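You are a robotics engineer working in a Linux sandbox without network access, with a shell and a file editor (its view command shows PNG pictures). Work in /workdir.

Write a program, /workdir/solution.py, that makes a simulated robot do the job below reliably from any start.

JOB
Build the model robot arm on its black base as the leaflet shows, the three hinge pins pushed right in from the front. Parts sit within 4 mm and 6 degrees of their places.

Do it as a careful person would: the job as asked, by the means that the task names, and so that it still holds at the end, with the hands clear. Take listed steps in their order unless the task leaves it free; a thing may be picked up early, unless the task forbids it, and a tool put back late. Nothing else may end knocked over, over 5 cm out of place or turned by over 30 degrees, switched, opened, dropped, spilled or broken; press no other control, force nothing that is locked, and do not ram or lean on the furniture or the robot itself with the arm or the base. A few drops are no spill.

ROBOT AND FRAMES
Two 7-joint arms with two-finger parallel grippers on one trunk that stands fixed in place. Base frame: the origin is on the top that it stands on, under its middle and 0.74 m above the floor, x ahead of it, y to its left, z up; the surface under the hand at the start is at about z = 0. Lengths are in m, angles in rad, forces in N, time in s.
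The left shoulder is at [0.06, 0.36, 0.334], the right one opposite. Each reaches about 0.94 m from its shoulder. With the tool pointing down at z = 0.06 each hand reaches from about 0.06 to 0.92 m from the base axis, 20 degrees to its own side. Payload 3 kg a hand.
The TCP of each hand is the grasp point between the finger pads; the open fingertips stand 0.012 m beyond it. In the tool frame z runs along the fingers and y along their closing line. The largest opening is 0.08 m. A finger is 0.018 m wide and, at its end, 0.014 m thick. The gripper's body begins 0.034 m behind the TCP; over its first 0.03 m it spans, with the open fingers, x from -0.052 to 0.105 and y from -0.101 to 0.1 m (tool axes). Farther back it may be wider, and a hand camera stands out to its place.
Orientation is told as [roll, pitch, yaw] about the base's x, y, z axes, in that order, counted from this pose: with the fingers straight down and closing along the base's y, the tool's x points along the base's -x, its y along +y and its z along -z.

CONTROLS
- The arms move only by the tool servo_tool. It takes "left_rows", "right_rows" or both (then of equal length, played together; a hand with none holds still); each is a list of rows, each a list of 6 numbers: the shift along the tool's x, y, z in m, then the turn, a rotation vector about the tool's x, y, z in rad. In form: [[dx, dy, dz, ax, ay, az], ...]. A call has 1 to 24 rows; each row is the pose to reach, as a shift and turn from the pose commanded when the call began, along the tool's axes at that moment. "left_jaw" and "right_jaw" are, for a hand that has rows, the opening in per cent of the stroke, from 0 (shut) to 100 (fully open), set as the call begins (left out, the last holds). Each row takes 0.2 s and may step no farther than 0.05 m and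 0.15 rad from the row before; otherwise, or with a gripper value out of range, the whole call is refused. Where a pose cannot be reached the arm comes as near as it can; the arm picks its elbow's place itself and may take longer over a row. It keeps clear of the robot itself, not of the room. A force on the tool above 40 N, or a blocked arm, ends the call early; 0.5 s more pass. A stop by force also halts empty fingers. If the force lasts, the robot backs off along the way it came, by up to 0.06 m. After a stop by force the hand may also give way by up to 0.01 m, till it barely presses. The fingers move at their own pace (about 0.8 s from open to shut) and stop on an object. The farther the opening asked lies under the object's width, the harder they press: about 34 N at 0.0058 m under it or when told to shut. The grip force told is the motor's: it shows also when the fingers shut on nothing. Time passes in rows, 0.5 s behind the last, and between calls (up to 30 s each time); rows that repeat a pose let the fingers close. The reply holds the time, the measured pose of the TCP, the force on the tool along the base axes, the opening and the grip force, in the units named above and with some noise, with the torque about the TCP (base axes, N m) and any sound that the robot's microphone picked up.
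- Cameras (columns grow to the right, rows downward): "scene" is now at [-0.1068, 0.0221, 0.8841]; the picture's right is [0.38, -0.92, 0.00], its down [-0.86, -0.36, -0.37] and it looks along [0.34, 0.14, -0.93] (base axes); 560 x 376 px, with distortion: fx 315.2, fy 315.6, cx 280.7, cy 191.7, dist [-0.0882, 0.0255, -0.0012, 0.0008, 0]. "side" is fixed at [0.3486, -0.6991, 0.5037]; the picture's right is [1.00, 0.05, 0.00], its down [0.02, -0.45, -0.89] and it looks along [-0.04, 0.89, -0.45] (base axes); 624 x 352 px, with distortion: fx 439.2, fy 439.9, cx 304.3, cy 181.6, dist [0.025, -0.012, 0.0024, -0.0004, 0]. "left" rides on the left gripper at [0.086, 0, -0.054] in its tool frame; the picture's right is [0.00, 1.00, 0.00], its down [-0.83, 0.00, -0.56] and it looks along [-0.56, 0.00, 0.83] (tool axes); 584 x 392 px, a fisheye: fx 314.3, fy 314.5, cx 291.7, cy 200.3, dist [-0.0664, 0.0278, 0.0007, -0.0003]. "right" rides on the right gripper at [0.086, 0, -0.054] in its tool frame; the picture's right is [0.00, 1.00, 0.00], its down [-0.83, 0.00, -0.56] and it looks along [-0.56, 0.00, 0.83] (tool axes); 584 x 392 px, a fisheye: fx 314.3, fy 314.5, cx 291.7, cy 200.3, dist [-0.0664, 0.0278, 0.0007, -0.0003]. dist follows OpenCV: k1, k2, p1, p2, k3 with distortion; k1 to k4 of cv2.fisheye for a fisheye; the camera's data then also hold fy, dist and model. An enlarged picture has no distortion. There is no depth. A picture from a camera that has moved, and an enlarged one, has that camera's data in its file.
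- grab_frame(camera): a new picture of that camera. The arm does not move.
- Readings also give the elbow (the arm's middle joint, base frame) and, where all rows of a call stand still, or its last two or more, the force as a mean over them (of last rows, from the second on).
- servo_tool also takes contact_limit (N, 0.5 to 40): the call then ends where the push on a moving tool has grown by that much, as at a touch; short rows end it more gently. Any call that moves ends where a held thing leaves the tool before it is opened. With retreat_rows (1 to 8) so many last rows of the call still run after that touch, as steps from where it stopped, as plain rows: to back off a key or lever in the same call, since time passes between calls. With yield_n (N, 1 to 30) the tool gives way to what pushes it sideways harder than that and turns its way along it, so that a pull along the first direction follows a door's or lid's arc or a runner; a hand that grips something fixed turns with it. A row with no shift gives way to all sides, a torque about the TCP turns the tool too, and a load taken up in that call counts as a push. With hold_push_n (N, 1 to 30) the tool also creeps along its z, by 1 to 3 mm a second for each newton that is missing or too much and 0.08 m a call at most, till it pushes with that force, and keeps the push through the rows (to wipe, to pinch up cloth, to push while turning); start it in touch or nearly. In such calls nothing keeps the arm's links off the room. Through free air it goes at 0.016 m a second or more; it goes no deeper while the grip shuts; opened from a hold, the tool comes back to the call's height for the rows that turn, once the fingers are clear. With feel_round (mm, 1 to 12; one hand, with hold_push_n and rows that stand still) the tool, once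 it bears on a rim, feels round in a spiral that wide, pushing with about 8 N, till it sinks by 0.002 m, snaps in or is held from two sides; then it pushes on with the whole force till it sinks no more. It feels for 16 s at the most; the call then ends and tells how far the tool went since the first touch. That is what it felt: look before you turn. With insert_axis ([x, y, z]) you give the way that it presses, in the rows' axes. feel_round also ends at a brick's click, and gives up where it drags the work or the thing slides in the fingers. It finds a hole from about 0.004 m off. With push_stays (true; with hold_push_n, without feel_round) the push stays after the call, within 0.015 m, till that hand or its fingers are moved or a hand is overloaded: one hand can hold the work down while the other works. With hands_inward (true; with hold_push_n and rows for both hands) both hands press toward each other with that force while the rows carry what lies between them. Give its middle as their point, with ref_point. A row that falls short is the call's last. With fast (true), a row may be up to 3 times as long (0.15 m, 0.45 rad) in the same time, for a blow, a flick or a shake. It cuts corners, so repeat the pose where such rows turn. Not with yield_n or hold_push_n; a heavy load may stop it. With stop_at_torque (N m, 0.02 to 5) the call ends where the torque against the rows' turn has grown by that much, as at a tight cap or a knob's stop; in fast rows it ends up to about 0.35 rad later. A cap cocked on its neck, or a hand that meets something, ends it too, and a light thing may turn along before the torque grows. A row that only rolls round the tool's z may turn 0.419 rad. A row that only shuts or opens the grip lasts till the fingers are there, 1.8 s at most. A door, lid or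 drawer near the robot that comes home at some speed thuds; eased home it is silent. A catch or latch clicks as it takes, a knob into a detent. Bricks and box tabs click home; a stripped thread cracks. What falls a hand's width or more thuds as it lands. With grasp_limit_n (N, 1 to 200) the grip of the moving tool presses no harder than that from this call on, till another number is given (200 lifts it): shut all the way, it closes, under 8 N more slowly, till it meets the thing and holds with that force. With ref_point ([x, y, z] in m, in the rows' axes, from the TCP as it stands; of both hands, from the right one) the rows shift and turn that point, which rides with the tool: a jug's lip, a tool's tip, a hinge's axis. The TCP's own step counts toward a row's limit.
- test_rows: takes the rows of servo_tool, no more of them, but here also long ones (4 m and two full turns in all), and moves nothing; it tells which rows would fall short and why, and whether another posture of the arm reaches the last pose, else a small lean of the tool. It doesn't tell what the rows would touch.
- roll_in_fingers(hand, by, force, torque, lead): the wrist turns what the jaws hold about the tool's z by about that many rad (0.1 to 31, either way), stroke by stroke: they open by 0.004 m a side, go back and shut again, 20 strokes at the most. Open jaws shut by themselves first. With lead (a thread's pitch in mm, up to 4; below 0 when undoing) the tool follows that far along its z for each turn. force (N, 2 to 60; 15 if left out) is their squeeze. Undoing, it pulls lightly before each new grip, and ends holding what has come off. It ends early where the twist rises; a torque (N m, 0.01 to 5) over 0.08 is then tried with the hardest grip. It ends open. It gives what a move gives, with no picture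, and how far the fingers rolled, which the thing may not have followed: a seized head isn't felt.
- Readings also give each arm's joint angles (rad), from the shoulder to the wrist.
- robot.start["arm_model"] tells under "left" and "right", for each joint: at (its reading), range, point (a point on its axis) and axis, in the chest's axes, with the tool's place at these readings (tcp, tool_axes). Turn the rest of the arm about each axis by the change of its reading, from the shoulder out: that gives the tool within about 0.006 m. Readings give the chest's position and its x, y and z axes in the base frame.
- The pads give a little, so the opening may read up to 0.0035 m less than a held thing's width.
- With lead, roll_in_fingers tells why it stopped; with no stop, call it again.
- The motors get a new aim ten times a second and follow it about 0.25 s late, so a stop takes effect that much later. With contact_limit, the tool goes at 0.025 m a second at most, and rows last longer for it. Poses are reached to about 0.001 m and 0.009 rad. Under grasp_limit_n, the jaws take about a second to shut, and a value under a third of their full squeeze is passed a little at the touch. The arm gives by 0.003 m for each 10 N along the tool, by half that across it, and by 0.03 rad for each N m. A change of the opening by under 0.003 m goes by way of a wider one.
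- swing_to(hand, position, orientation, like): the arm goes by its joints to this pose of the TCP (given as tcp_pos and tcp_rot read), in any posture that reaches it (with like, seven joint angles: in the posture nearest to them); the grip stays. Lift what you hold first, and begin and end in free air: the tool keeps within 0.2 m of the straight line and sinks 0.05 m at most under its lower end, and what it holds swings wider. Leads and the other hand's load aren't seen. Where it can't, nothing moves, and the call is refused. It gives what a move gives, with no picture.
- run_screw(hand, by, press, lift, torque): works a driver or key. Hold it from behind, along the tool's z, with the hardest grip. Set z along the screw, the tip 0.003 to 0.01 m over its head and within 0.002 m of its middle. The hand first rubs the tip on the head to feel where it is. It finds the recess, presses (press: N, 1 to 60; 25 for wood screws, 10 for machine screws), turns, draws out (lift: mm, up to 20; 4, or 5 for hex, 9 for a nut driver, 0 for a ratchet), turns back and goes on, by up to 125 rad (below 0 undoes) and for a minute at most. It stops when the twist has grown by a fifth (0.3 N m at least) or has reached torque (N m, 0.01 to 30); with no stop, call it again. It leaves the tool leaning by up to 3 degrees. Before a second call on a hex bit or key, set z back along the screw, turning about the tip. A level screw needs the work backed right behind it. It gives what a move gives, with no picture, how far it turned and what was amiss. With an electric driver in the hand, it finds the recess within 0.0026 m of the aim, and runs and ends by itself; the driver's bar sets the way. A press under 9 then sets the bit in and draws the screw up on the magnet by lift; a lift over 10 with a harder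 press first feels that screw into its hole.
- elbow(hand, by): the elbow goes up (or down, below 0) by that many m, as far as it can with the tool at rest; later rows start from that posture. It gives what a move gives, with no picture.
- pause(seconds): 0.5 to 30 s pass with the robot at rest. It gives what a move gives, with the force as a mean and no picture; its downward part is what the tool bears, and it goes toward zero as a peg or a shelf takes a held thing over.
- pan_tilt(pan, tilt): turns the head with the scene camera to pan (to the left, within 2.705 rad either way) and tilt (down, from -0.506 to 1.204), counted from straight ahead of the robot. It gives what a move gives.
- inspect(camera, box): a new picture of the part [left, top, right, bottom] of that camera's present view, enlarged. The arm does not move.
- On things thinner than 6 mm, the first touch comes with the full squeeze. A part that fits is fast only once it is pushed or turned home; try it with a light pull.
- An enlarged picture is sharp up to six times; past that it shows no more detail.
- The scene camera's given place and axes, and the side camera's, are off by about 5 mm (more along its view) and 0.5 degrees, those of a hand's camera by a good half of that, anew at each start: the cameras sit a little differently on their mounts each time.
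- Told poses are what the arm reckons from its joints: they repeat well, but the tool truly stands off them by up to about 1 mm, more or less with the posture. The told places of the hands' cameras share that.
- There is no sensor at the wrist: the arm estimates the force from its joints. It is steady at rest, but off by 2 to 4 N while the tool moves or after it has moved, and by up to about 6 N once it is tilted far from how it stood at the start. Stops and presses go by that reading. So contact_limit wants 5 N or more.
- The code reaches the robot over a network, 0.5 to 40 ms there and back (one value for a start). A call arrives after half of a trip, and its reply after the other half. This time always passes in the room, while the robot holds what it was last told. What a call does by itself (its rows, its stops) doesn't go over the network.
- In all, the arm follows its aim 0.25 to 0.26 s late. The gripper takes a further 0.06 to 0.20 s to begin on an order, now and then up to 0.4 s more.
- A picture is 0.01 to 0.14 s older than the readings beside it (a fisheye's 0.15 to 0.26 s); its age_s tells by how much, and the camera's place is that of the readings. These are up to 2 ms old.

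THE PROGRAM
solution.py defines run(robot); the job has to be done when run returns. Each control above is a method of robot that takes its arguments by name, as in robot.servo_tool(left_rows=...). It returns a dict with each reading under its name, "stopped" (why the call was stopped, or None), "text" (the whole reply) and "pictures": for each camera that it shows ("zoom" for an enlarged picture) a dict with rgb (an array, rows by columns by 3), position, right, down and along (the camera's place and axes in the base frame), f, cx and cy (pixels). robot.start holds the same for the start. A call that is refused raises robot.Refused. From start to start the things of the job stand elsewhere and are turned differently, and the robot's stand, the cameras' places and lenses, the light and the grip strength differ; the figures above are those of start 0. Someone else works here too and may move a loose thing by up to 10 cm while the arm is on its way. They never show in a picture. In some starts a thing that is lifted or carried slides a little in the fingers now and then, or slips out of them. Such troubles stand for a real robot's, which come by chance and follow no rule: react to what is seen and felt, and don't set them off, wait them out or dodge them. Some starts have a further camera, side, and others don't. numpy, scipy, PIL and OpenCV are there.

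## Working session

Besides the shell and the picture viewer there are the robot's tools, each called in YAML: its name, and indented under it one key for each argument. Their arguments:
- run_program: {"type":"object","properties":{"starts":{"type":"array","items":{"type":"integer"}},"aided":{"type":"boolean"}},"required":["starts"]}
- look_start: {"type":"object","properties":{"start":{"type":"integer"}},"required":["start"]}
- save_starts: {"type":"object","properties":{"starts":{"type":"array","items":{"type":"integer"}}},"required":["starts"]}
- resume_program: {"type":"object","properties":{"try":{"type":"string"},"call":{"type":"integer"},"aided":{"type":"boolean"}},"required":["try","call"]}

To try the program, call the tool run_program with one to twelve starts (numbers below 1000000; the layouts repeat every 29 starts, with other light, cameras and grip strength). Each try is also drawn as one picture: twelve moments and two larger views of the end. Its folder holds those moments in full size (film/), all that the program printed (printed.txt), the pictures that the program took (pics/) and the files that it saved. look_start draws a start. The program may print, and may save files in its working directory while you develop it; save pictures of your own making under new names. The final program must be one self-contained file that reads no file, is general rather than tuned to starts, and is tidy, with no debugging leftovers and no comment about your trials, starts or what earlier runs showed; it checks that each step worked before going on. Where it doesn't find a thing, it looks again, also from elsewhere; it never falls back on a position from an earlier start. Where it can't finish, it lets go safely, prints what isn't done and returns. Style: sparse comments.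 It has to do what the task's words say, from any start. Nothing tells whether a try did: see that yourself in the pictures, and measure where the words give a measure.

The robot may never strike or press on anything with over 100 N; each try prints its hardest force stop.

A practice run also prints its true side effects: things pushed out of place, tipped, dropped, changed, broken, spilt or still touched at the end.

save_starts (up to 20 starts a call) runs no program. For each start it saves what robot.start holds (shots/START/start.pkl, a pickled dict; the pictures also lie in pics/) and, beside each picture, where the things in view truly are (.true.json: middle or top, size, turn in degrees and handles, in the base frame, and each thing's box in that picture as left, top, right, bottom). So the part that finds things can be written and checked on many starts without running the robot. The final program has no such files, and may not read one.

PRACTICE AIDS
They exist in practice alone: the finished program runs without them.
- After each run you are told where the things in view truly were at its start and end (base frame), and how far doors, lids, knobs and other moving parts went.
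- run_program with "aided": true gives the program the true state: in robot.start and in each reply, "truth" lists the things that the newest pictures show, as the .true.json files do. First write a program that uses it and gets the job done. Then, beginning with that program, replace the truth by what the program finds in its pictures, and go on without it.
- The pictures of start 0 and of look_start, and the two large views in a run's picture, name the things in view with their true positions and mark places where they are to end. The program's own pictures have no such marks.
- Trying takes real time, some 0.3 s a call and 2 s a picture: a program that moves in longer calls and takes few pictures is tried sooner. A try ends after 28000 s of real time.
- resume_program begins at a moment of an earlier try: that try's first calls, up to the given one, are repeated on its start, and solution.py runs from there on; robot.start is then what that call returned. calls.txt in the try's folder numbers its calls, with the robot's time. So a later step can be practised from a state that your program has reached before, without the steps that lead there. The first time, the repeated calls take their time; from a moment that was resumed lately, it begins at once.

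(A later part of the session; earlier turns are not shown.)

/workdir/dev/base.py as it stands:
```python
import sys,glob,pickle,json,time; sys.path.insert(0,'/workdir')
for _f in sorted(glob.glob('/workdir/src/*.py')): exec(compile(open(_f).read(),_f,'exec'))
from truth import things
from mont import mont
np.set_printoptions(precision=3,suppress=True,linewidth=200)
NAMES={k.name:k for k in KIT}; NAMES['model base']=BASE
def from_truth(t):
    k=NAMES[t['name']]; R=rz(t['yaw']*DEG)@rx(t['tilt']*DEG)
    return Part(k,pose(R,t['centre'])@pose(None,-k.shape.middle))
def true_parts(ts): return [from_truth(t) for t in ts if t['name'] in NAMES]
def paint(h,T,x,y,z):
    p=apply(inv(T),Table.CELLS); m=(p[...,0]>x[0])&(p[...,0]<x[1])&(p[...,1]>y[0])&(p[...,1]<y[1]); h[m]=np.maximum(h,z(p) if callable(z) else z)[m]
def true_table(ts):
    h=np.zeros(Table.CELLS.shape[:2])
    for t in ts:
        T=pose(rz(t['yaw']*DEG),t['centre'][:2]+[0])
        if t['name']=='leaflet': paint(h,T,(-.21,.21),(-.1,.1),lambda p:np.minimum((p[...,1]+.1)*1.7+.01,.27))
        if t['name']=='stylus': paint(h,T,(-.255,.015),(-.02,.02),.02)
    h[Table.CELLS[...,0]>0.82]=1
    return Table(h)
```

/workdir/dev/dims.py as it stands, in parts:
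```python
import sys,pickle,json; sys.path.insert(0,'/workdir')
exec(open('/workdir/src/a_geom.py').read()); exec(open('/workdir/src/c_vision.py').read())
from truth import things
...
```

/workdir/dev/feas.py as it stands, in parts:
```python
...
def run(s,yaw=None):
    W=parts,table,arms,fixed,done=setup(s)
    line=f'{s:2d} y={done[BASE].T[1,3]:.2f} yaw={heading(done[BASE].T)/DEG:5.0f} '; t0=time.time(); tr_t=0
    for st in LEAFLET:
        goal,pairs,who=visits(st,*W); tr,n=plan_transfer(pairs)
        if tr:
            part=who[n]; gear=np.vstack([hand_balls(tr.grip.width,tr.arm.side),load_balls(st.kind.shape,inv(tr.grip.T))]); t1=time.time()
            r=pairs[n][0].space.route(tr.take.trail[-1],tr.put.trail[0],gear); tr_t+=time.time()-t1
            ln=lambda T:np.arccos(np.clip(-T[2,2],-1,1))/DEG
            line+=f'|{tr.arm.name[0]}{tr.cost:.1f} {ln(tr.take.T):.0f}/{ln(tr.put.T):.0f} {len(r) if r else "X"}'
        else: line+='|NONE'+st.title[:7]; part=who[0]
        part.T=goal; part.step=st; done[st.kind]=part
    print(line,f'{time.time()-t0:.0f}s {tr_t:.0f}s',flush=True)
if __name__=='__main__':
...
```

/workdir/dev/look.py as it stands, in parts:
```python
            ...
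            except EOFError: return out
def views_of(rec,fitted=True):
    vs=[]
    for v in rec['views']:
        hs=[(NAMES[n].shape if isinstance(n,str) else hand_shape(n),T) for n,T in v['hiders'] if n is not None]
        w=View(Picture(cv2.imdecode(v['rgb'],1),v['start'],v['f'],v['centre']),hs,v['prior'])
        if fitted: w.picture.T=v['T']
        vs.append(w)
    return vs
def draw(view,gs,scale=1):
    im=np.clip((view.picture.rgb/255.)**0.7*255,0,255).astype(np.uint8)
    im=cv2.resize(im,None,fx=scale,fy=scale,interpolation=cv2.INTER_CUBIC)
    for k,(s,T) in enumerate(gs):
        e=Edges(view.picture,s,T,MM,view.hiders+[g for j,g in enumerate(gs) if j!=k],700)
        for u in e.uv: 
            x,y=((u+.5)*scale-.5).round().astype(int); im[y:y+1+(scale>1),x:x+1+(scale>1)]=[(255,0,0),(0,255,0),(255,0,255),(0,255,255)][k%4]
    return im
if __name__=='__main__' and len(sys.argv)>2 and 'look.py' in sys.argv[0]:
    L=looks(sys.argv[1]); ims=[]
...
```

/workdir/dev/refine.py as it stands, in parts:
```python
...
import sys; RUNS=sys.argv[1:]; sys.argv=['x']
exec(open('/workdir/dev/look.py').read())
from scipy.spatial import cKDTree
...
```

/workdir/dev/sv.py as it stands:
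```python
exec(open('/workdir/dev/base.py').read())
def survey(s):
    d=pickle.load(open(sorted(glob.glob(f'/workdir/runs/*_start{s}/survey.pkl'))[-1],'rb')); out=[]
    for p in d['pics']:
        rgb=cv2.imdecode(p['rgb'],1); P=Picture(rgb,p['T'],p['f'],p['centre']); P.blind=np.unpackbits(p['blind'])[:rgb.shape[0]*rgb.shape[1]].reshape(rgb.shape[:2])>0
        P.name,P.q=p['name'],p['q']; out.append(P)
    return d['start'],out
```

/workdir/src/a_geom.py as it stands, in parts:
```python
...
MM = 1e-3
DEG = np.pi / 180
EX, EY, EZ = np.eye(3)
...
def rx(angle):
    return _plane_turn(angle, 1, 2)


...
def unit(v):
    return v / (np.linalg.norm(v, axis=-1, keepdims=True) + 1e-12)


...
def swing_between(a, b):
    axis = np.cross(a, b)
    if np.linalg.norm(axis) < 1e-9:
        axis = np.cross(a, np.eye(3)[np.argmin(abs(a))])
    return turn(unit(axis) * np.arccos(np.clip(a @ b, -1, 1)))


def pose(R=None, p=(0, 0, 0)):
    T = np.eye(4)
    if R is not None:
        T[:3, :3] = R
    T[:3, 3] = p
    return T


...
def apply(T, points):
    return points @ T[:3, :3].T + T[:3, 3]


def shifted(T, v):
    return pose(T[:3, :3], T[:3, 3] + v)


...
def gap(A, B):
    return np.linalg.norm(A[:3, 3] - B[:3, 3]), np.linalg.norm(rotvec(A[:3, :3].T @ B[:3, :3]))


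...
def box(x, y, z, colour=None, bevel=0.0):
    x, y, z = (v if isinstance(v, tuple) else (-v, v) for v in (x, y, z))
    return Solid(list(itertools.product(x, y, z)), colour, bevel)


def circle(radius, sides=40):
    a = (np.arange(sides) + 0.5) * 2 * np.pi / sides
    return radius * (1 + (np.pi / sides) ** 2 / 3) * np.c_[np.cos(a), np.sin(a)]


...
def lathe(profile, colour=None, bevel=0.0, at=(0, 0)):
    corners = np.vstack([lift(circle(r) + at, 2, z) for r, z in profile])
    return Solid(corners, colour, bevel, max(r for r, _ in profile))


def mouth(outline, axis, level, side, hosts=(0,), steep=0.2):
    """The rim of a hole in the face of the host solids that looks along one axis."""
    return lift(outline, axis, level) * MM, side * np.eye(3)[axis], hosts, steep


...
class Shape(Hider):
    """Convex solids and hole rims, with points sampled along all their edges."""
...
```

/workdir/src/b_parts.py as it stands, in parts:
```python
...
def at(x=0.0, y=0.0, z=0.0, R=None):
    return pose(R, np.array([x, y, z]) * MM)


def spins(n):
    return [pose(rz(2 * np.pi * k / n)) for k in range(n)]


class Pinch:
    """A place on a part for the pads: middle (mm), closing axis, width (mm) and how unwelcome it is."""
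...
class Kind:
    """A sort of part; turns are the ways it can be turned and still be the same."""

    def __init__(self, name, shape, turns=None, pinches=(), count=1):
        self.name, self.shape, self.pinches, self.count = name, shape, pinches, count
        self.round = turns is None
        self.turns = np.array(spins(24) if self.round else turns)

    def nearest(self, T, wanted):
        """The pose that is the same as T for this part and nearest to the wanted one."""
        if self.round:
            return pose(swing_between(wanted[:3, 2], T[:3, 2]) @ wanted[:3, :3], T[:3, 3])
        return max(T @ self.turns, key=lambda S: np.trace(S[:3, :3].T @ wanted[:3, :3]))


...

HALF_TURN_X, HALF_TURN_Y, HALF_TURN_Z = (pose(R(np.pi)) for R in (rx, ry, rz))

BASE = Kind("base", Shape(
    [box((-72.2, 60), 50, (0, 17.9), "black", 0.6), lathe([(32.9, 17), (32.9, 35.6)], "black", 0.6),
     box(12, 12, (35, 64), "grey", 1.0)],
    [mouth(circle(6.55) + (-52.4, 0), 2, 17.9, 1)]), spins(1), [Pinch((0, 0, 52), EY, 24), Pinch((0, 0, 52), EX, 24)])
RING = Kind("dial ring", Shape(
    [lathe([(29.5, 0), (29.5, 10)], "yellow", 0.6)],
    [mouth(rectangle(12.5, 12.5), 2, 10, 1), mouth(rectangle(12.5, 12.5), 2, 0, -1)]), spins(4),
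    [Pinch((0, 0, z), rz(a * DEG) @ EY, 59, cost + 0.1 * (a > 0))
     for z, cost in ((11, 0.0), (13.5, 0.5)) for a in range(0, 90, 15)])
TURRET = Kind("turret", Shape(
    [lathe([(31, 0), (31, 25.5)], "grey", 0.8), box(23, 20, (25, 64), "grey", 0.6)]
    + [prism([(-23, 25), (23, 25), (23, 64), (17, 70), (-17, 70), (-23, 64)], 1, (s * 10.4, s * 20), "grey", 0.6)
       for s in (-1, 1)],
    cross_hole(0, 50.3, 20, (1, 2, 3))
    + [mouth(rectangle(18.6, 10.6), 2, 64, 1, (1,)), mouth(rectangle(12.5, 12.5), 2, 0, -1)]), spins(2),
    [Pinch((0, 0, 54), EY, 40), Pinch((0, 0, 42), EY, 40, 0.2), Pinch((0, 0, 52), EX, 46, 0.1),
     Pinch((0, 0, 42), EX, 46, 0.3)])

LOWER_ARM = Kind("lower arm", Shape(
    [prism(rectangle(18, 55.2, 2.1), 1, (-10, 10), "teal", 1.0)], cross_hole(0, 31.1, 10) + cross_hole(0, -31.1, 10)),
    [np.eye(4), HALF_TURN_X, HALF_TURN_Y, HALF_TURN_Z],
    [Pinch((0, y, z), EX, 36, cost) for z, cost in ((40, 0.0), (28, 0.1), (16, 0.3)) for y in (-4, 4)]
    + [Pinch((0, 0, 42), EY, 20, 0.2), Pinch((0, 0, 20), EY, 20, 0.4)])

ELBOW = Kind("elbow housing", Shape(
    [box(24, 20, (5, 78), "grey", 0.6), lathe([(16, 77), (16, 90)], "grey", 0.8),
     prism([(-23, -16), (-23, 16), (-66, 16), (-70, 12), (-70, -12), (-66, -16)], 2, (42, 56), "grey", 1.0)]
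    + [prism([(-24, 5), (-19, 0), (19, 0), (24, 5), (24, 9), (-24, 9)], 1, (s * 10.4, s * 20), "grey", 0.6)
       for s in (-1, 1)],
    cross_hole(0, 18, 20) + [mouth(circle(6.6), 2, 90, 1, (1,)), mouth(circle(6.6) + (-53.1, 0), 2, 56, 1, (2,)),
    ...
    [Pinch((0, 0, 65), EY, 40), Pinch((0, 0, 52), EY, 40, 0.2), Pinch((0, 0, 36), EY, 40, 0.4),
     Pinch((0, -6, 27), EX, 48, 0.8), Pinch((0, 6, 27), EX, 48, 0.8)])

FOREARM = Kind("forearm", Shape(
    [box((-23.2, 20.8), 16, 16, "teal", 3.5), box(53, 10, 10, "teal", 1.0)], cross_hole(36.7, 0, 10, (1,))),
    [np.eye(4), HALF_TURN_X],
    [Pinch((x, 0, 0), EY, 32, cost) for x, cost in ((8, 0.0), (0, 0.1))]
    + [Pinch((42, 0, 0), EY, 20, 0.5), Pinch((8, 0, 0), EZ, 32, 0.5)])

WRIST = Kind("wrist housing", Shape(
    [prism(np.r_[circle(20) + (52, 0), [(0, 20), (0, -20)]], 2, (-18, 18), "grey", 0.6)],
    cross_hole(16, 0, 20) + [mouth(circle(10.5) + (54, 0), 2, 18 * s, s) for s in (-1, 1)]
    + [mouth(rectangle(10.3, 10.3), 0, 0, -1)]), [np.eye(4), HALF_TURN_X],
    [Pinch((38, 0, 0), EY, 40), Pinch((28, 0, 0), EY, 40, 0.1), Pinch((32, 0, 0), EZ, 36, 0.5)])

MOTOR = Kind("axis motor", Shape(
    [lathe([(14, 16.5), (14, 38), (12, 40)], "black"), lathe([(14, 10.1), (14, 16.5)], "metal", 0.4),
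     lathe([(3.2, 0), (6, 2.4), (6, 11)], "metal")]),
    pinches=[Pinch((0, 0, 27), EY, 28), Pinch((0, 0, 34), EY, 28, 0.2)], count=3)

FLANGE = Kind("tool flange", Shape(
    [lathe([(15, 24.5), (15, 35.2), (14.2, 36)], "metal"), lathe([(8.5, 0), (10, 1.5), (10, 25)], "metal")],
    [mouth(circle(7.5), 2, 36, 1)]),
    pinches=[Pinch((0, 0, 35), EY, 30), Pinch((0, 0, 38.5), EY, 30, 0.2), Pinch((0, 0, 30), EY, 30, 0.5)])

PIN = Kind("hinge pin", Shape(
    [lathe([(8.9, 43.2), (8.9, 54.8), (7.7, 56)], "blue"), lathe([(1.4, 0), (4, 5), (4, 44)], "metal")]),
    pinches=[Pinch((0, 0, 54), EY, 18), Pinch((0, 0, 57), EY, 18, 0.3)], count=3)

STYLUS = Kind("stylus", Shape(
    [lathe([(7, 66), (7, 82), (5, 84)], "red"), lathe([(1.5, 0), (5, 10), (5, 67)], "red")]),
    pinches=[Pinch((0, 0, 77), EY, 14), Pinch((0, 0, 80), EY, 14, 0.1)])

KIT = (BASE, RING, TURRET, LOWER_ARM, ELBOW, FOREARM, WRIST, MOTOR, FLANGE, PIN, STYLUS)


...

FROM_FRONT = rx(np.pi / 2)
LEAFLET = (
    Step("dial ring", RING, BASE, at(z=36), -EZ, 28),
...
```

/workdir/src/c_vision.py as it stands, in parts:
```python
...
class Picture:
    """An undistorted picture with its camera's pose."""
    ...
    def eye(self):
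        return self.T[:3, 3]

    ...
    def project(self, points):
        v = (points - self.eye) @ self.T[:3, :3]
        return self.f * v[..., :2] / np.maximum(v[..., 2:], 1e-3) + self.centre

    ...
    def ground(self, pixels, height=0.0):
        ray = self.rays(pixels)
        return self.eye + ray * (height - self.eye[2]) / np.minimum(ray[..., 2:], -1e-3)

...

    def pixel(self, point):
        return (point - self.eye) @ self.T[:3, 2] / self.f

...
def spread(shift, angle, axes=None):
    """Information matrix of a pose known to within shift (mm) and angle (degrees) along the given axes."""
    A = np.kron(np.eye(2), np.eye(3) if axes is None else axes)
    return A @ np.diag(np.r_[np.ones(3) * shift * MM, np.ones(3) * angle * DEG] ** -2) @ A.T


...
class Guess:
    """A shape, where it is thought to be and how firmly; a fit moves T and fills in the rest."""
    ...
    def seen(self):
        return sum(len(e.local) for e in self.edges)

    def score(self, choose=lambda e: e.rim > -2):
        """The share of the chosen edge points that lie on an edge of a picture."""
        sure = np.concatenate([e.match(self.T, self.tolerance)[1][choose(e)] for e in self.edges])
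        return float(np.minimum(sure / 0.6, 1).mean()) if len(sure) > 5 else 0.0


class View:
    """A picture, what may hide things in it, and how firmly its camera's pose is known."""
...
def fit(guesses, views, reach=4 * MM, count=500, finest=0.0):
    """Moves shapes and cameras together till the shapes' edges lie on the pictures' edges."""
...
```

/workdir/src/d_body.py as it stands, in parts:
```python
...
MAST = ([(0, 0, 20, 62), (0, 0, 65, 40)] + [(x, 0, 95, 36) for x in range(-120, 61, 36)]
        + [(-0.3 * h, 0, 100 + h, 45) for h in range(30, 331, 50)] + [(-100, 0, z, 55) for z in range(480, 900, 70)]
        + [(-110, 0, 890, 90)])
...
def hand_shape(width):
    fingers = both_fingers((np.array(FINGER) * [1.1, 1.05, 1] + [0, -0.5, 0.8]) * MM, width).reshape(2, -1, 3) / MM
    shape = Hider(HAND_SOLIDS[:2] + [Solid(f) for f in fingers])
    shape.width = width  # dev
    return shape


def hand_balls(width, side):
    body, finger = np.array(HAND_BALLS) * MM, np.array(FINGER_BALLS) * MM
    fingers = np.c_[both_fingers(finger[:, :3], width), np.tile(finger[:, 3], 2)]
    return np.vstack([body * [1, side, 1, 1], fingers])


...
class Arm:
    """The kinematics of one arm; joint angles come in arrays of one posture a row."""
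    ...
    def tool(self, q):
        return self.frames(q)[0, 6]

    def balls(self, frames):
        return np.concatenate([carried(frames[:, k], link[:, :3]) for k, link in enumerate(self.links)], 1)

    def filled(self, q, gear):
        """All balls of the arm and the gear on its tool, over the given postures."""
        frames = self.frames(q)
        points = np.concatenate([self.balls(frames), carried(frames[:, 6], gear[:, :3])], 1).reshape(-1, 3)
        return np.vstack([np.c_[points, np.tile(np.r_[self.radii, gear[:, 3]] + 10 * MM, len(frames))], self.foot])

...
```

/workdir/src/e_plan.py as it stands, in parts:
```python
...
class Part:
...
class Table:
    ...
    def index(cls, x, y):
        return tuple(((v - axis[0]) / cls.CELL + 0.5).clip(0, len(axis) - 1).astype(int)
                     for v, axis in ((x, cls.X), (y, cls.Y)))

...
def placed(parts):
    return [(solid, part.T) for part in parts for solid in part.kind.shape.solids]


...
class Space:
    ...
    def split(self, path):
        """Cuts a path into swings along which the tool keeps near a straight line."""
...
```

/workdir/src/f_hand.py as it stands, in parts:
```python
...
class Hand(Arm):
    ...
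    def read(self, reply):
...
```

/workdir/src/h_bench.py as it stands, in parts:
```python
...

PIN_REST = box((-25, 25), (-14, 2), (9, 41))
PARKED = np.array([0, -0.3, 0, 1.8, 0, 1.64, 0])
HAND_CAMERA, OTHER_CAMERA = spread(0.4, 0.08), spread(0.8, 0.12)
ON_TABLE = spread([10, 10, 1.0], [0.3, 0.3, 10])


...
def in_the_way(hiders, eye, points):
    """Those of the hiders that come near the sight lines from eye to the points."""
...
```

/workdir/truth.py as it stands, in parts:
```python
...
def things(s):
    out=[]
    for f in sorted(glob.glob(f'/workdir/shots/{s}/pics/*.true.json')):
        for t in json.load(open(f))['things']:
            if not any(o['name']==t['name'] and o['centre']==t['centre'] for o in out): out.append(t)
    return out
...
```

View /tmp/a.png

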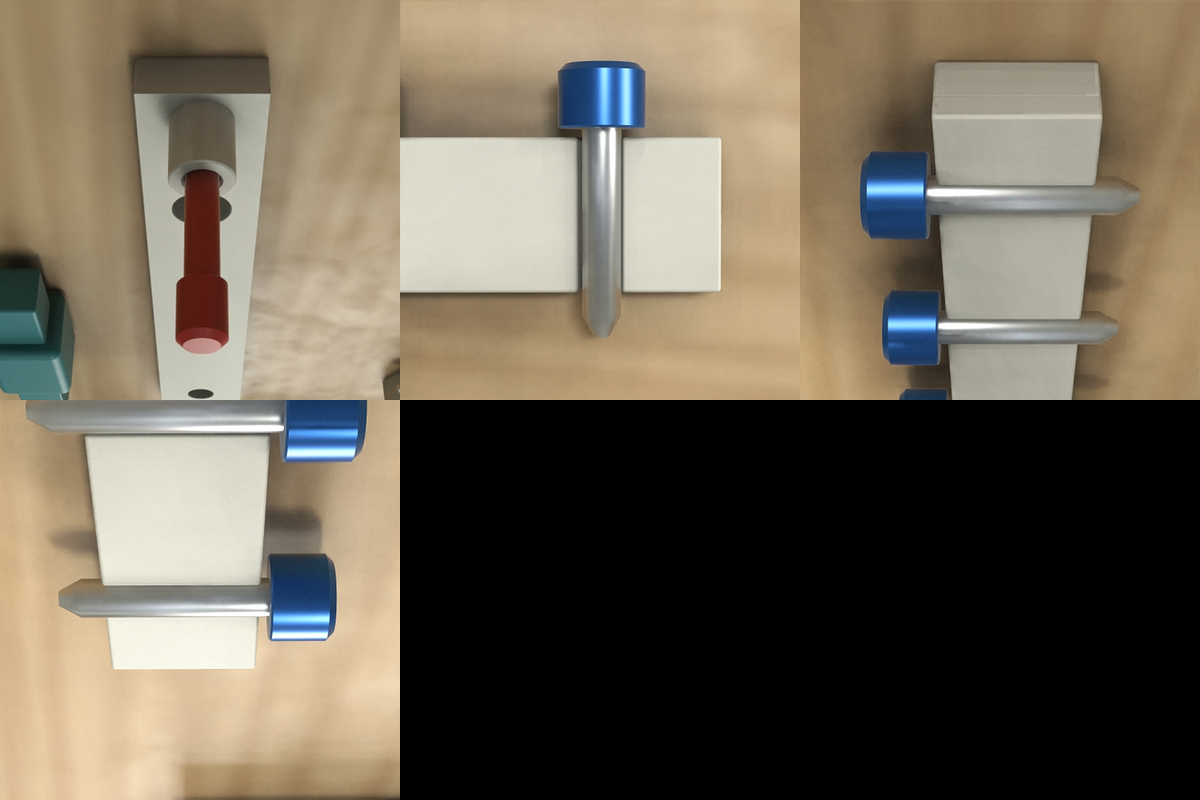

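```bash
cd /workdir; export OMP_NUM_THREADS=1 OPENBLAS_NUM_THREADS=1; python - <<'E'
p='src/b_parts.py'; s=open(p).read()
s=s.replace('''    """A sort of part; turns are the ways it can be turned and still be the same."""

    def __init__(self, name, shape, turns=None, pinches=(), count=1):
        self.name, self.shape, self.pinches, self.count = name, shape, pinches, count
''','''    """A sort of part; turns are the ways it can be turned and still be the same, stance how it is laid out."""

    def __init__(self, name, shape, turns=None, pinches=(), count=1, stance=None):
        self.name, self.shape, self.pinches, self.count = name, shape, pinches, count
        self.stance = at(z=-shape.corners[:, 2].min() / MM) if stance is None else stance
''')
s=s.replace('''HALF_TURN_X, HALF_TURN_Y, HALF_TURN_Z = (pose(R(np.pi)) for R in (rx, ry, rz))
''','''HALF_TURN_X, HALF_TURN_Y, HALF_TURN_Z = (pose(R(np.pi)) for R in (rx, ry, rz))
LEVEL = rx(np.pi / 2)
''')
s=s.replace('''Pinch((0, 0, 20), EY, 20, 0.4)])''','''Pinch((0, 0, 20), EY, 20, 0.4)], stance=at(z=10, R=LEVEL))''')
s=s.replace('''[lathe([(15, 24.5), (15, 35.2), (14.2, 36)], "metal")''','''[lathe([(15, 24.5), (15, 35.2), (14.2, 36)], "grey")''')
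s=s.replace('''Pinch((0, 0, 57), EY, 18, 0.3)], count=3)''','''Pinch((0, 0, 57), EY, 18, 0.3)], count=3, stance=at(z=14, R=LEVEL))''')
s=s.replace('''Pinch((0, 0, 80), EY, 14, 0.1)])

KIT = (BASE, RING, TURRET, LOWER_ARM, ELBOW, FOREARM, WRIST, MOTOR, FLANGE, PIN, STYLUS)
''','''Pinch((0, 0, 80), EY, 14, 0.1)], stance=at(z=4))

RACK = Kind("parts rack", Shape(
    [box(135, 20, (0, 14), "white"), lathe([(9.5, 13), (9.5, 36)], "white", at=(122, 0))],
    [mouth(circle(r) + (x, 0), 2, 14, 1) for x, r in ((-103, 6.6), (-45, 6.6), (13, 6.6), (69, 10.5))]), spins(1))

PIN_REST = Kind("pin rest", Shape(
    [box(75, 16, (0, 10), "white")]
    + [box(x, 16, (9, 16), "white") for x in ((-75, -54.5), (-45.5, -4.5), (4.5, 45.5), (54.5, 75))]), spins(2))

KIT = (BASE, RACK, PIN_REST, RING, LOWER_ARM, FOREARM, STYLUS, PIN, ELBOW, TURRET, WRIST, MOTOR, FLANGE)
''')
s=s.replace("FROM_FRONT = rx(np.pi / 2)\n","").replace("FROM_FRONT","LEVEL")
open(p,'w').write(s)
p='src/c_vision.py'; s=open(p).read()
s=s.replace('''    def pixel(self, point):''','''    def cut(self, points, border):
        """The piece of the picture round the points."""
        uv, border = self.project(points), border / self.pixel(points.mean(0))
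        (left, top), (right, bottom) = low, _ = np.clip([uv.min(0) - border, uv.max(0) + border], [(0, 0), (8, 8)],
                                                        [self.size - 8, self.size]).astype(int)
        piece = Picture(self.rgb[top:bottom, left:right], self.T, self.f, self.centre - low)
        piece.blind = self.blind[top:bottom, left:right]
        return piece

    def pixel(self, point):''')
open(p,'w').write(s)
p='src/h_bench.py'; s=open(p).read()
s=s.replace("PIN_REST = box((-25, 25), (-14, 2), (9, 41))\n","").replace("ON_TABLE = spread([10, 10, 1.0], [0.3, 0.3, 10])\n","")
open(p,'w').write(s)
E
cat > src/g_survey.py <<'E'


# ---------------------------------------------------------------- finding things on the table

# log(red / green) and log(blue / green), counted from those of the wood
HUES = {"wood": (0, 0), "grey": (-0.19, 0.27), "teal": (-0.7, 0.28), "blue": (-0.55, 0.68), "yellow": (-0.05, -0.62),
        "red": (0.62, 0.1)}
ON_TABLE = spread([10, 10, 1.0], [0.3, 0.3, 10])
SHRINK = 2


def disc(radius):
    return cv2.getStructuringElement(cv2.MORPH_ELLIPSE, (2 * radius + 1,) * 2)


def fill(mask, uv, value=1):
    cv2.fillConvexPoly(mask, cv2.convexHull(np.round(np.clip(uv, -2e4, 2e4)).astype(np.int32)), value)


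@functools.cache
def stances(kind):
    """The ways a part can lie on the table, first the one that it is laid out in."""
    found, solids = [kind.stance], kind.shape.solids
    centre = np.average([s.middle for s in solids], axis=0, weights=[s.hull.volume for s in solids])
    planes = ConvexHull(kind.shape.corners).equations
    for plane in planes if kind.pinches and kind is not BASE else ():
        height = -plane @ np.r_[centre, 1]
        others = planes[planes[:, :3] @ plane[:3] < 1 - 1e-6]
        T = pose(swing_between(plane[:3], -EZ), -plane[3] * EZ)
        if (others @ np.r_[centre + height * plane[:3], 1]).max() < (-1e-5 if kind.round else -2 * MM):
            if not any(same_stance(kind, T, S) for S in found):
                found.append(T)
    return found


def same_stance(kind, A, B):
    upright = kind.round and abs(A[2, 2] - B[2, 2]) < 0.02 or ((A @ kind.turns)[:, 2, :3] @ B[2, :3]).max() > 0.99
    return upright and abs(apply(A, kind.shape.middle) - apply(B, kind.shape.middle))[2] < 3 * MM


@functools.cache
def headings(kind, stance):
    """The different poses of a part that lies in one stance, turned about the upright."""
    poses = np.array(spins(24 * int(np.ceil(kind.shape.radius / (40 * MM))))) @ stances(kind)[stance]
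    traces = np.einsum("aij,btij->abt", poses[:, :3, :3], (poses[:, None] @ kind.turns)[..., :3, :3]).max(2)
    return poses[~np.tril(traces > 2.9999, -1).any(1)]


class Overview:
    """A picture of the table from above with its pixels sorted by colour; the robot's balls and solids hide some."""

    def __init__(self, picture, balls, solids):
        self.picture = picture
        hidden = picture.blind.astype(np.uint8)
        rim = np.c_[circle(1, 16), np.zeros(16)]
        for *middle, radius in balls:
            points = middle + (radius + 4 * MM) * 1.05 * rim @ swing_between(EZ, unit(picture.eye - middle)).T
            if points[:, 2].max() < picture.eye[2] - 0.03:
                fill(hidden, picture.project(points))
        for points in solids:
            fill(hidden, picture.project(points[points[:, 2] < picture.eye[2] - 0.005]))
        picture.blind = hidden > 0
        self.seen = ~picture.blind[::SHRINK, ::SHRINK]
        log = np.log(cv2.GaussianBlur(picture.rgb.astype(np.float32), (0, 0), 1)[::SHRINK, ::SHRINK] + 6)
        hue = log[..., ::2] - log[..., 1:2]
        known = hue[self.seen]
        warmth = known[:, 0] - known[:, 1]
        known = known[np.linalg.norm(known - np.median(known[warmth > np.percentile(warmth, 70)], 0), axis=1) < 0.12]
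        away = np.linalg.norm((hue - np.median(known, 0))[..., None, :] - np.float32(list(HUES.values())), axis=3)
        self.hue = away.argmin(2)
        self.wood = self.seen & (away[..., 0] < 0.11)
        light, share = (cv2.blur(np.float32(v), (99, 99)) for v in (self.wood * log[..., 1], self.wood))
        self.light = log[..., 1] - light / (share + 1e-6)
        self.top = np.zeros(self.wood.shape, np.uint8)
        bare = cv2.morphologyEx(self.wood.astype(np.uint8), cv2.MORPH_OPEN, disc(9))
        fill(self.top, cv2.findNonZero(bare)[:, 0] if bare.any() else np.zeros((1, 2)))

    def pixels(self, points):
        return self.picture.project(points) / SHRINK

    def cover(self, parts):
        mask = np.zeros(self.wood.shape, np.uint8)
        for solid, T in placed(parts):
            fill(mask, self.pixels(apply(T, solid.corners)))
        return cv2.dilate(mask, disc(1)) > 0

    def evidence(self, colour, parts):
        """1 where a pixel has the colour, -1 where it has not, 0 where the robot or a known part may hide it."""
        number = lambda name: list(HUES).index(name if name in HUES else "grey")
        like = self.hue == number(colour)
        if colour not in HUES:
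            like &= self.light < -0.45 if colour == "black" else self.light > -0.1
        known = self.seen.copy()
        for k in range(1, len(HUES)):
            known &= ~((self.hue == k) & self.cover([p for p in parts if number(p.kind.shape.solids[0].colour) == k]))
        return np.where(like, 1, -1).astype(np.float32) * known

    def match(self, kind, T, evidence, reach):
        """How well the part's silhouette agrees with the evidence at best within reach, and at which pose."""
        solids = kind.shape.solids
        corners = [self.pixels(apply(T, solid.corners)) for solid in solids]
        low = np.floor(np.vstack(corners).min(0)).astype(int) - 5
        size = np.vstack(corners).max(0).astype(int) + 6 - low
        inside, whole = np.zeros((2, *size[::-1]), np.uint8)
        for solid, uv in zip(solids, corners):
            fill(whole, uv - low)
            if solid.colour == solids[0].colour:
                fill(inside, uv - low)
        ring = cv2.dilate(whole, disc(4)) - cv2.dilate(whole, disc(1))
        kernel = np.float32(0.65 * inside / inside.sum() - 0.35 * ring / ring.sum())
        scale = self.picture.pixel(apply(T, solids[0].middle)) * SHRINK
        n = int(reach / scale)
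        window = cv2.warpAffine(evidence, np.float32([[1, 0, n - low[0]], [0, 1, n - low[1]]]), tuple(size + 2 * n),
                                flags=cv2.INTER_NEAREST)
        _, score, _, (u, v) = cv2.minMaxLoc(cv2.matchTemplate(window, kernel, cv2.TM_CCORR))
        return score, shifted(T, scale * np.array([u - n, n - v, 0]))

    def fitted(self, kind, T, others, reach, **options):
        picture = self.picture.cut(apply(T, kind.shape.corners), reach + 8 * MM)
        hiders = in_the_way([(p.kind.shape, p.T) for p in others], picture.eye, apply(T, kind.shape.corners))
        return fit([Guess(kind.shape, T, ON_TABLE)], [View(picture, hiders)], reach, **options)

    def find(self, kind, parts, fallen):
        """The best new sighting of a part, as laid out or fallen over: its score and its pose."""
        first = kind.shape.solids[0]
        evidence = self.evidence(first.colour, parts)
        patches = cv2.morphologyEx((evidence > 0).astype(np.uint8), cv2.MORPH_CLOSE, disc(2))
        depth = cv2.distanceTransform(patches, cv2.DIST_L2, 3) * self.top
        pixel = self.picture.pixel(np.zeros(3)) * SHRINK
        depth[cv2.dilate((depth > 1.3 * kind.shape.radius / pixel + 5).astype(np.uint8), disc(20)) > 0] = 0
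        rough = []
        for _ in range(40):
            _, deepest, _, seed = cv2.minMaxLoc(depth)
            if deepest * pixel < 0.4 * np.sort(first.half)[1]:
                break
            cv2.circle(depth, seed, int(max(kind.shape.radius / pixel, 1.5 * deepest)), 0, -1)
            for stance in range(1, len(stances(kind))) if fallen else (0,):
                for T in headings(kind, stance):
                    middle = apply(T, first.middle)
                    T = shifted(T, self.picture.ground(np.array(seed) * SHRINK, middle[2]) - middle)
                    rough.append(self.match(kind, T, evidence, kind.shape.radius))
        rough = sorted((r for r in rough if r[0] > 0.4), key=lambda r: -r[0])[:24]
        quick = [self.fitted(kind, T, parts, 5 * MM, count=120, finest=5 * MM) for _, T in rough]
        best = (0.0, None)
        for guess in sorted(quick, key=lambda g: -g.score())[:3]:
            guess = self.fitted(kind, guess.T, parts, 3 * MM)
            agree = self.match(kind, guess.T, evidence, 0)[0]
            note("   cand", kind.name, fallen, guess.score(), agree, guess.seen, apply(guess.T, kind.shape.middle))  # dev
            best = max(best, (guess.score() * min(1, agree / 0.7), guess.T), key=lambda b: b[0])
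        return best
E
cat >> dev/sv.py <<'E'
def note(*a):
    if VERB: print(*[f"{x:.2f}" if isinstance(x,(float,np.floating)) else x for x in a])
VERB=0
def overview(st,P):
    arms=[Arm(st,n) for n in('left','right')]; balls=[np.array(MAST)[:-7]*MM]; solids=[]
    for a,q in zip(arms,P.q):
        own=a.name==P.name
        b=a.filled(q,hand_balls(.08,a.side)[:0 if own else None]); b[:-len(a.foot),3]-=.01; balls.append(b)
        if own: solids=[apply(a.tool(q),s.corners) for s in hand_shape(.08).solids]
    return Overview(P,np.vstack(balls),solids)
E
cat > /tmp/a.py <<'E'
exec(open('/workdir/dev/sv.py').read())
for k in KIT: print(k.name,[(T[2,:].round(3).tolist(),len(headings(k,i))) for i,T in enumerate(stances(k))])
st,ps=survey(46); ims=[]
for P in ps:
    t=time.time(); o=overview(st,P); print(time.time()-t)
    pal=np.array([(200,150,90),(150,150,150),(0,160,160),(0,0,255),(255,255,0),(255,0,0)],np.uint8); im=pal[o.hue]
    im[(o.hue==0)&~o.wood]=(255,0,255); im[(o.hue==1)&(o.light<-.45)]=30; im[(o.hue==1)&(o.light>-.1)]=240
    im[o.top==0]//=2; im[~o.seen]=P.rgb[::2,::2][~o.seen]*[0,1,0]; ims.append(np.rot90(im))
cv2.imwrite('/tmp/a.png',np.vstack([ims[0][:,:1000],np.hstack([i[:425] for i in ims[1:]])])[...,::-1])
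E
python /tmp/a.py
```

```text
base [([0.0, 0.0, 1.0, -0.0], 72)]
parts rack [([0.0, 0.0, 1.0, -0.0], 96)]
pin rest [([0.0, 0.0, 1.0, -0.0], 24)]
dial ring [([0.0, 0.0, 1.0, -0.0], 6), ([-0.0, 0.0, -1.0, 0.01], 6)]
lower arm [([0.0, 1.0, 0.0, 0.01], 24), ([-1.0, 0.0, 0.0, 0.018], 24), ([0.0, 0.0, 1.0, 0.055], 24)]
forearm [([0.0, 0.0, 1.0, 0.016], 48), ([-1.0, 0.0, 0.0, 0.053], 24), ([1.0, 0.0, 0.0, 0.053], 24), ([0.0, 1.0, 0.0, 0.016], 48)]
stylus [([0.0, 0.0, 1.0, 0.004], 2), ([0.587, 0.809, 0.036, 0.005], 48), ([0.0, 0.0, 1.0, 0.0], 2), ([-0.0, 0.0, -1.0, 0.084], 2)]
hinge pin [([0.0, 1.0, 0.0, 0.014], 24), ([0.0, 0.992, 0.127, 0.003], 24), ([0.0, 0.0, 1.0, -0.0], 1), ([-0.0, 0.0, -1.0, 0.056], 1)]
elbow housing [([0.0, 0.0, 1.0, -0.0], 48), ([0.636, 0.0, 0.772, 0.012], 48), ([-1.0, 0.0, 0.0, 0.024], 48), ([-0.0, 0.0, -1.0, 0.09], 48)]
turret [([0.0, 0.0, 1.0, -0.0], 24), ([-0.0, 0.0, -1.0, 0.07], 24)]
wrist housing [([0.0, 0.0, 1.0, 0.018], 48), ([1.0, 0.0, 0.0, 0.0], 24), ([-0.0, 1.0, 0.0, 0.02], 48)]
axis motor [([0.0, 0.0, 1.0, -0.0], 1), ([-0.951, -0.309, 0.0, 0.014], 24), ([-0.685, 0.109, 0.72, 0.002], 24), ([-0.0, 0.0, -1.0, 0.04], 1)]
tool flange [([0.0, 0.0, 1.0, -0.0], 1), ([-0.965, -0.153, 0.212, 0.009], 24), ([0.63, 0.321, -0.707, 0.035], 24), ([-0.0, 0.0, -1.0, 0.036], 1)]
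0.23753142356872559
0.08132076263427734
0.07486867904663086
```

View /tmp/a.png

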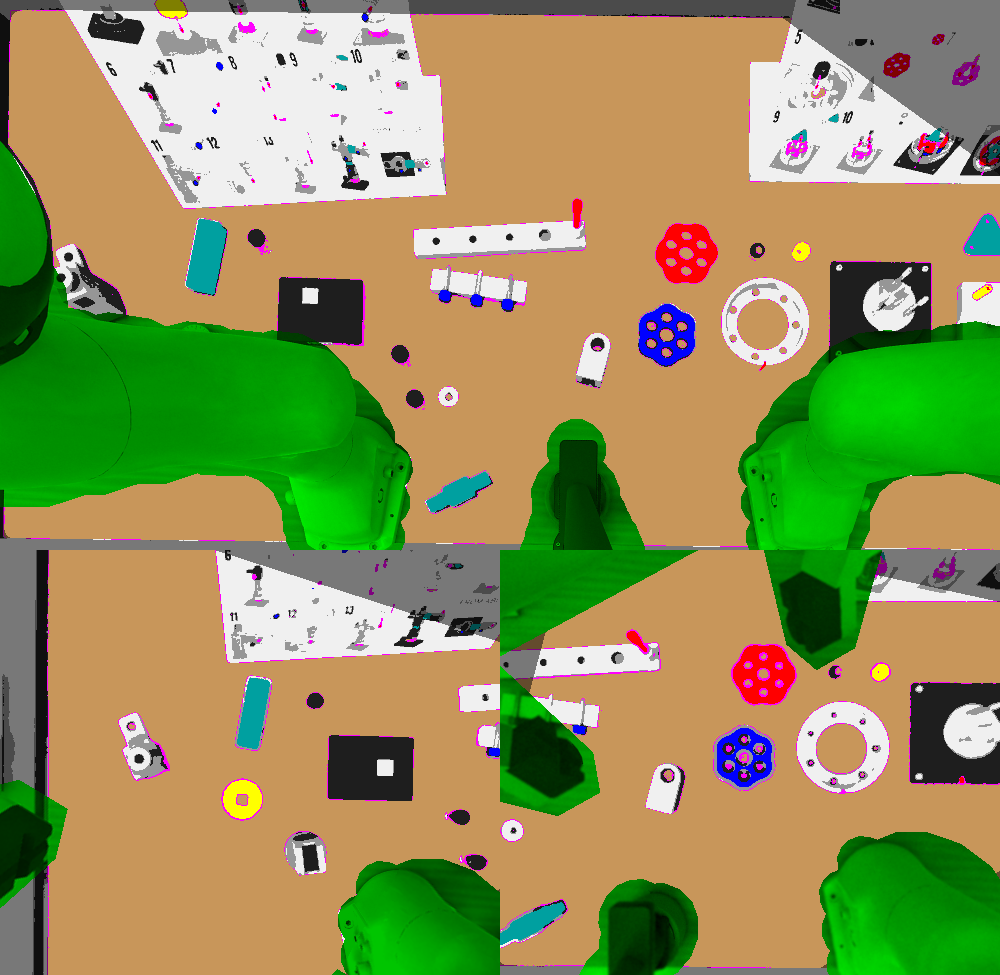

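```bash
cd /workdir; export OMP_NUM_THREADS=1 OPENBLAS_NUM_THREADS=1; python - <<'E'
p='src/g_survey.py'; s=open(p).read()
old=s[s.index("@functools.cache\ndef stances"):s.index("class Overview")]
new='''@functools.cache
def headings(kind, stance):
    """The different poses of a part that lies in one of its stances, turned about the upright."""
    poses = np.array(spins(24 * int(np.ceil(kind.shape.radius / (45 * MM))))) @ kind.stances[stance]
    traces = np.einsum("aij,btij->abt", poses[:, :3, :3], (poses[:, None] @ kind.turns)[..., :3, :3]).max(2)
    return poses[~np.tril(traces > 2.9999, -1).any(1)]


def bulky(mask, size):
    return cv2.morphologyEx(mask.astype(np.uint8), cv2.MORPH_OPEN, np.ones((size | 1, size | 1), np.uint8)) > 0


'''
s=s.replace(old,new)
s=s.replace("len(stances(kind))","len(kind.stances)")
s=s.replace('''        depth[cv2.dilate((depth > 1.3 * kind.shape.radius / pixel + 5).astype(np.uint8), disc(20)) > 0] = 0
''','')
s=s.replace('''        fill(self.top, cv2.findNonZero(bare)[:, 0] if bare.any() else np.zeros((1, 2)))
''','''        fill(self.top, cv2.findNonZero(bare)[:, 0] if bare.any() else np.zeros((1, 2)))
        self.top[cv2.dilate(bulky(bare == 0, 99).astype(np.uint8), disc(3)) > 0] = 0
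''')
s=s.replace("cv2.MORPH_OPEN, disc(9))","cv2.MORPH_OPEN, disc(3))")
open(p,'w').write(s)
p='src/b_parts.py'; s=open(p).read()
old=s[s.index('    """A sort of part;'):s.index("        self.round = turns is None")]
s=s.replace(old,'''    """A sort of part: the turns that leave it the same, how it is laid out, and the sides it can fall on."""

    def __init__(self, name, shape, turns=None, pinches=(), count=1, stance=None, sides=()):
        self.name, self.shape, self.pinches, self.count = name, shape, pinches, count
        self.stances = [pose(swing_between(down, -EZ), (shape.corners @ down).max() * EZ)
                        for down in unit(np.array([-EZ, *sides]))]
        if stance is not None:
            self.stances[0] = stance
''')
def rep(a,b):
    global s
    assert s.count(a)==1,a
    s=s.replace(a,b)
rep('''     Pinch((0, 0, 42), EX, 46, 0.3)])''','''     Pinch((0, 0, 42), EX, 46, 0.3)], sides=[EZ, (0, 4, 1)])''')
rep("stance=at(z=10, R=LEVEL))","stance=at(z=10, R=LEVEL), sides=[EX, EZ])")
rep("Pinch((0, 6, 27), EX, 48, 0.8)])","Pinch((0, 6, 27), EX, 48, 0.8)], sides=[EY, -EY, EX])")
rep("Pinch((8, 0, 0), EZ, 32, 0.5)])","Pinch((8, 0, 0), EZ, 32, 0.5)], sides=[EY])")
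rep("Pinch((32, 0, 0), EZ, 36, 0.5)])","Pinch((32, 0, 0), EZ, 36, 0.5)], sides=[EY, -EX])")
rep("EY, 28, 0.2)], count=3)","EY, 28, 0.2)], count=3, sides=[EX, EZ])")
rep("Pinch((0, 0, 30), EY, 30, 0.5)])","Pinch((0, 0, 30), EY, 30, 0.5)],\n    sides=[(23, 0, -5), EZ])")
rep("count=3, stance=at(z=14, R=LEVEL))","count=3, stance=at(z=14, R=LEVEL),\n    sides=[(39, 0, -5), EZ])")
rep("stance=at(z=4))","stance=at(z=4), sides=[(28, 0, -1)])")
open(p,'w').write(s)
E
cat > dev/t_scan.py <<'E'
exec(open('/workdir/dev/sv.py').read())
def err(part,truth):
    c=[t for t in truth if t.kind is part.kind]
    if not c: return ''
    t=min(c,key=lambda t:np.linalg.norm(t.middle-part.middle)); d=np.linalg.norm(t.middle-part.middle)*1e3; a=gap(part.kind.nearest(part.T,t.T),t.T)[1]/DEG
    return f'!!{d:.0f}mm,{a:.0f}d' if d>20 or a>6 else ''
for s in map(int,sys.argv[1:]):
    st,ps=survey(s); truth=true_parts(things(s%29))
    for P in ps:
        t0=time.time(); o=overview(st,P); parts=[]; line=f'{s} {P.name[0]} '; rej=[]
        for fallen in (False,True):
            for kind in KIT:
                while sum(p.kind is kind for p in parts)<kind.count:
                    sc,T=o.find(kind,parts,fallen)
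                    if T is None: break
                    e=err(Part(kind,T),truth)
                    if sc<.78:
                        if sc>.55: rej.append(f'{kind.name.split()[-1][:4]}{"F"*fallen}{sc:.2f}{"" if e else "(true)"}')
                        break
                    parts.append(Part(kind,T))
                    if e or sc<.88: line+=f'{kind.name[:7]}{"F"*fallen} {sc:.2f}{e}, '
        print(line,'n',len(parts),'rej',*rej,f'{time.time()-t0:.0f}s',flush=True)
E
python dev/t_scan.py 46 39 & python dev/t_scan.py 51 0; wait
```

```text
46 s parts r 0.84, tool fl 0.83,  n 6 rej styl0.56(true) moto0.67(true) 6s
51 s parts r 0.87, elbow hF 0.84!!10mm,180d,  n 9 rej rest0.57(true) styl0.59(true) 6s
51 l  n 0 rej 1s
46 l elbow h 0.79, turret 0.82,  n 4 rej housF0.69 2s
51 r pin res 0.82,  n 4 rej rack0.70(true) fore0.74(true) turr0.77(true) hous0.76(true) foreF0.70 6s
46 r  n 1 rej rack0.57(true) fore0.73(true) flan0.66(true) foreF0.67 6s
39 s forearm 0.78,  n 7 rej styl0.58(true) moto0.65(true) stylF0.56 4s
0 s parts r 0.85, forearm 0.89!!9mm,180d,  n 7 rej rest0.64(true) styl0.62(true) moto0.72(true) flan0.65(true) stylF0.58 5s
39 l elbow h 0.88,  n 2 rej ring0.58(true) 1s
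0 l turret 0.80,  n 3 rej 2s
39 r forearm 0.85,  n 4 rej rack0.69(true) rest0.74(true) arm0.71(true) flan0.73(true) 4s
0 r forearm 0.84, wrist h 0.79,  n 2 rej rack0.77(true) rest0.75(true) moto0.77(true) 7s
```

```bash
cd /workdir; export OMP_NUM_THREADS=1 OPENBLAS_NUM_THREADS=1; cat > /tmp/a.py <<'E'
exec(open('/workdir/dev/sv.py').read()); exec(open('/workdir/dev/look.py').read().split("def views_of")[1].join(["def views_of",""]).split("if __name__")[0])
st,ps=survey(0); P=ps[0]; o=overview(st,P); parts=[]; ims=[]
for kind in KIT:
    for _ in range(kind.count):
        sc,T=o.find(kind,parts,False)
        if T is None: print(kind.name,'none'); break
        g=o.fitted(kind,T,parts,2*MM); print(kind.name,'%.2f %.2f %.2f'%(sc,g.score(),o.match(kind,T,o.evidence(kind.shape.solids[0].colour,parts),0)[0]),g.seen)
        v=View(P.cut(apply(T,kind.shape.corners),10*MM),[(p.kind.shape,p.T) for p in parts]); im=draw(v,[(kind.shape,T)],3); f=300/max(im.shape[:2]); im=cv2.resize(im,None,fx=f,fy=f,interpolation=cv2.INTER_AREA); ims.append(np.pad(im,((0,302-im.shape[0]),(0,302-im.shape[1]),(0,0))))
        if sc>.5: parts.append(Part(kind,T))
ims+=[ims[0]*0]*(-len(ims)%5); cv2.imwrite('/tmp/a.png',np.vstack([np.hstack(ims[k:k+5]) for k in range(0,len(ims),5)])[...,::-1])
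E
python /tmp/a.py
```

```text
base 0.91 0.91 0.82 425
parts rack 0.85 0.90 0.66 266
pin rest 0.64 0.77 0.58 317
dial ring 0.98 0.98 0.79 160
lower arm 0.92 0.92 0.77 240
forearm 0.89 0.89 0.72 246
stylus 0.62 0.84 0.52 76
hinge pin 0.40 0.43 0.63 70
hinge pin 0.40 0.43 0.63 70
hinge pin 0.40 0.43 0.63 70
elbow housing 0.94 0.93 0.84 353
turret 0.24 0.34 0.52 252
wrist housing 0.94 0.94 0.74 190
axis motor 0.72 0.97 0.52 105
axis motor 0.60 0.92 0.46 109
axis motor 0.50 0.88 0.41 109
tool flange 0.65 0.86 0.53 147
```

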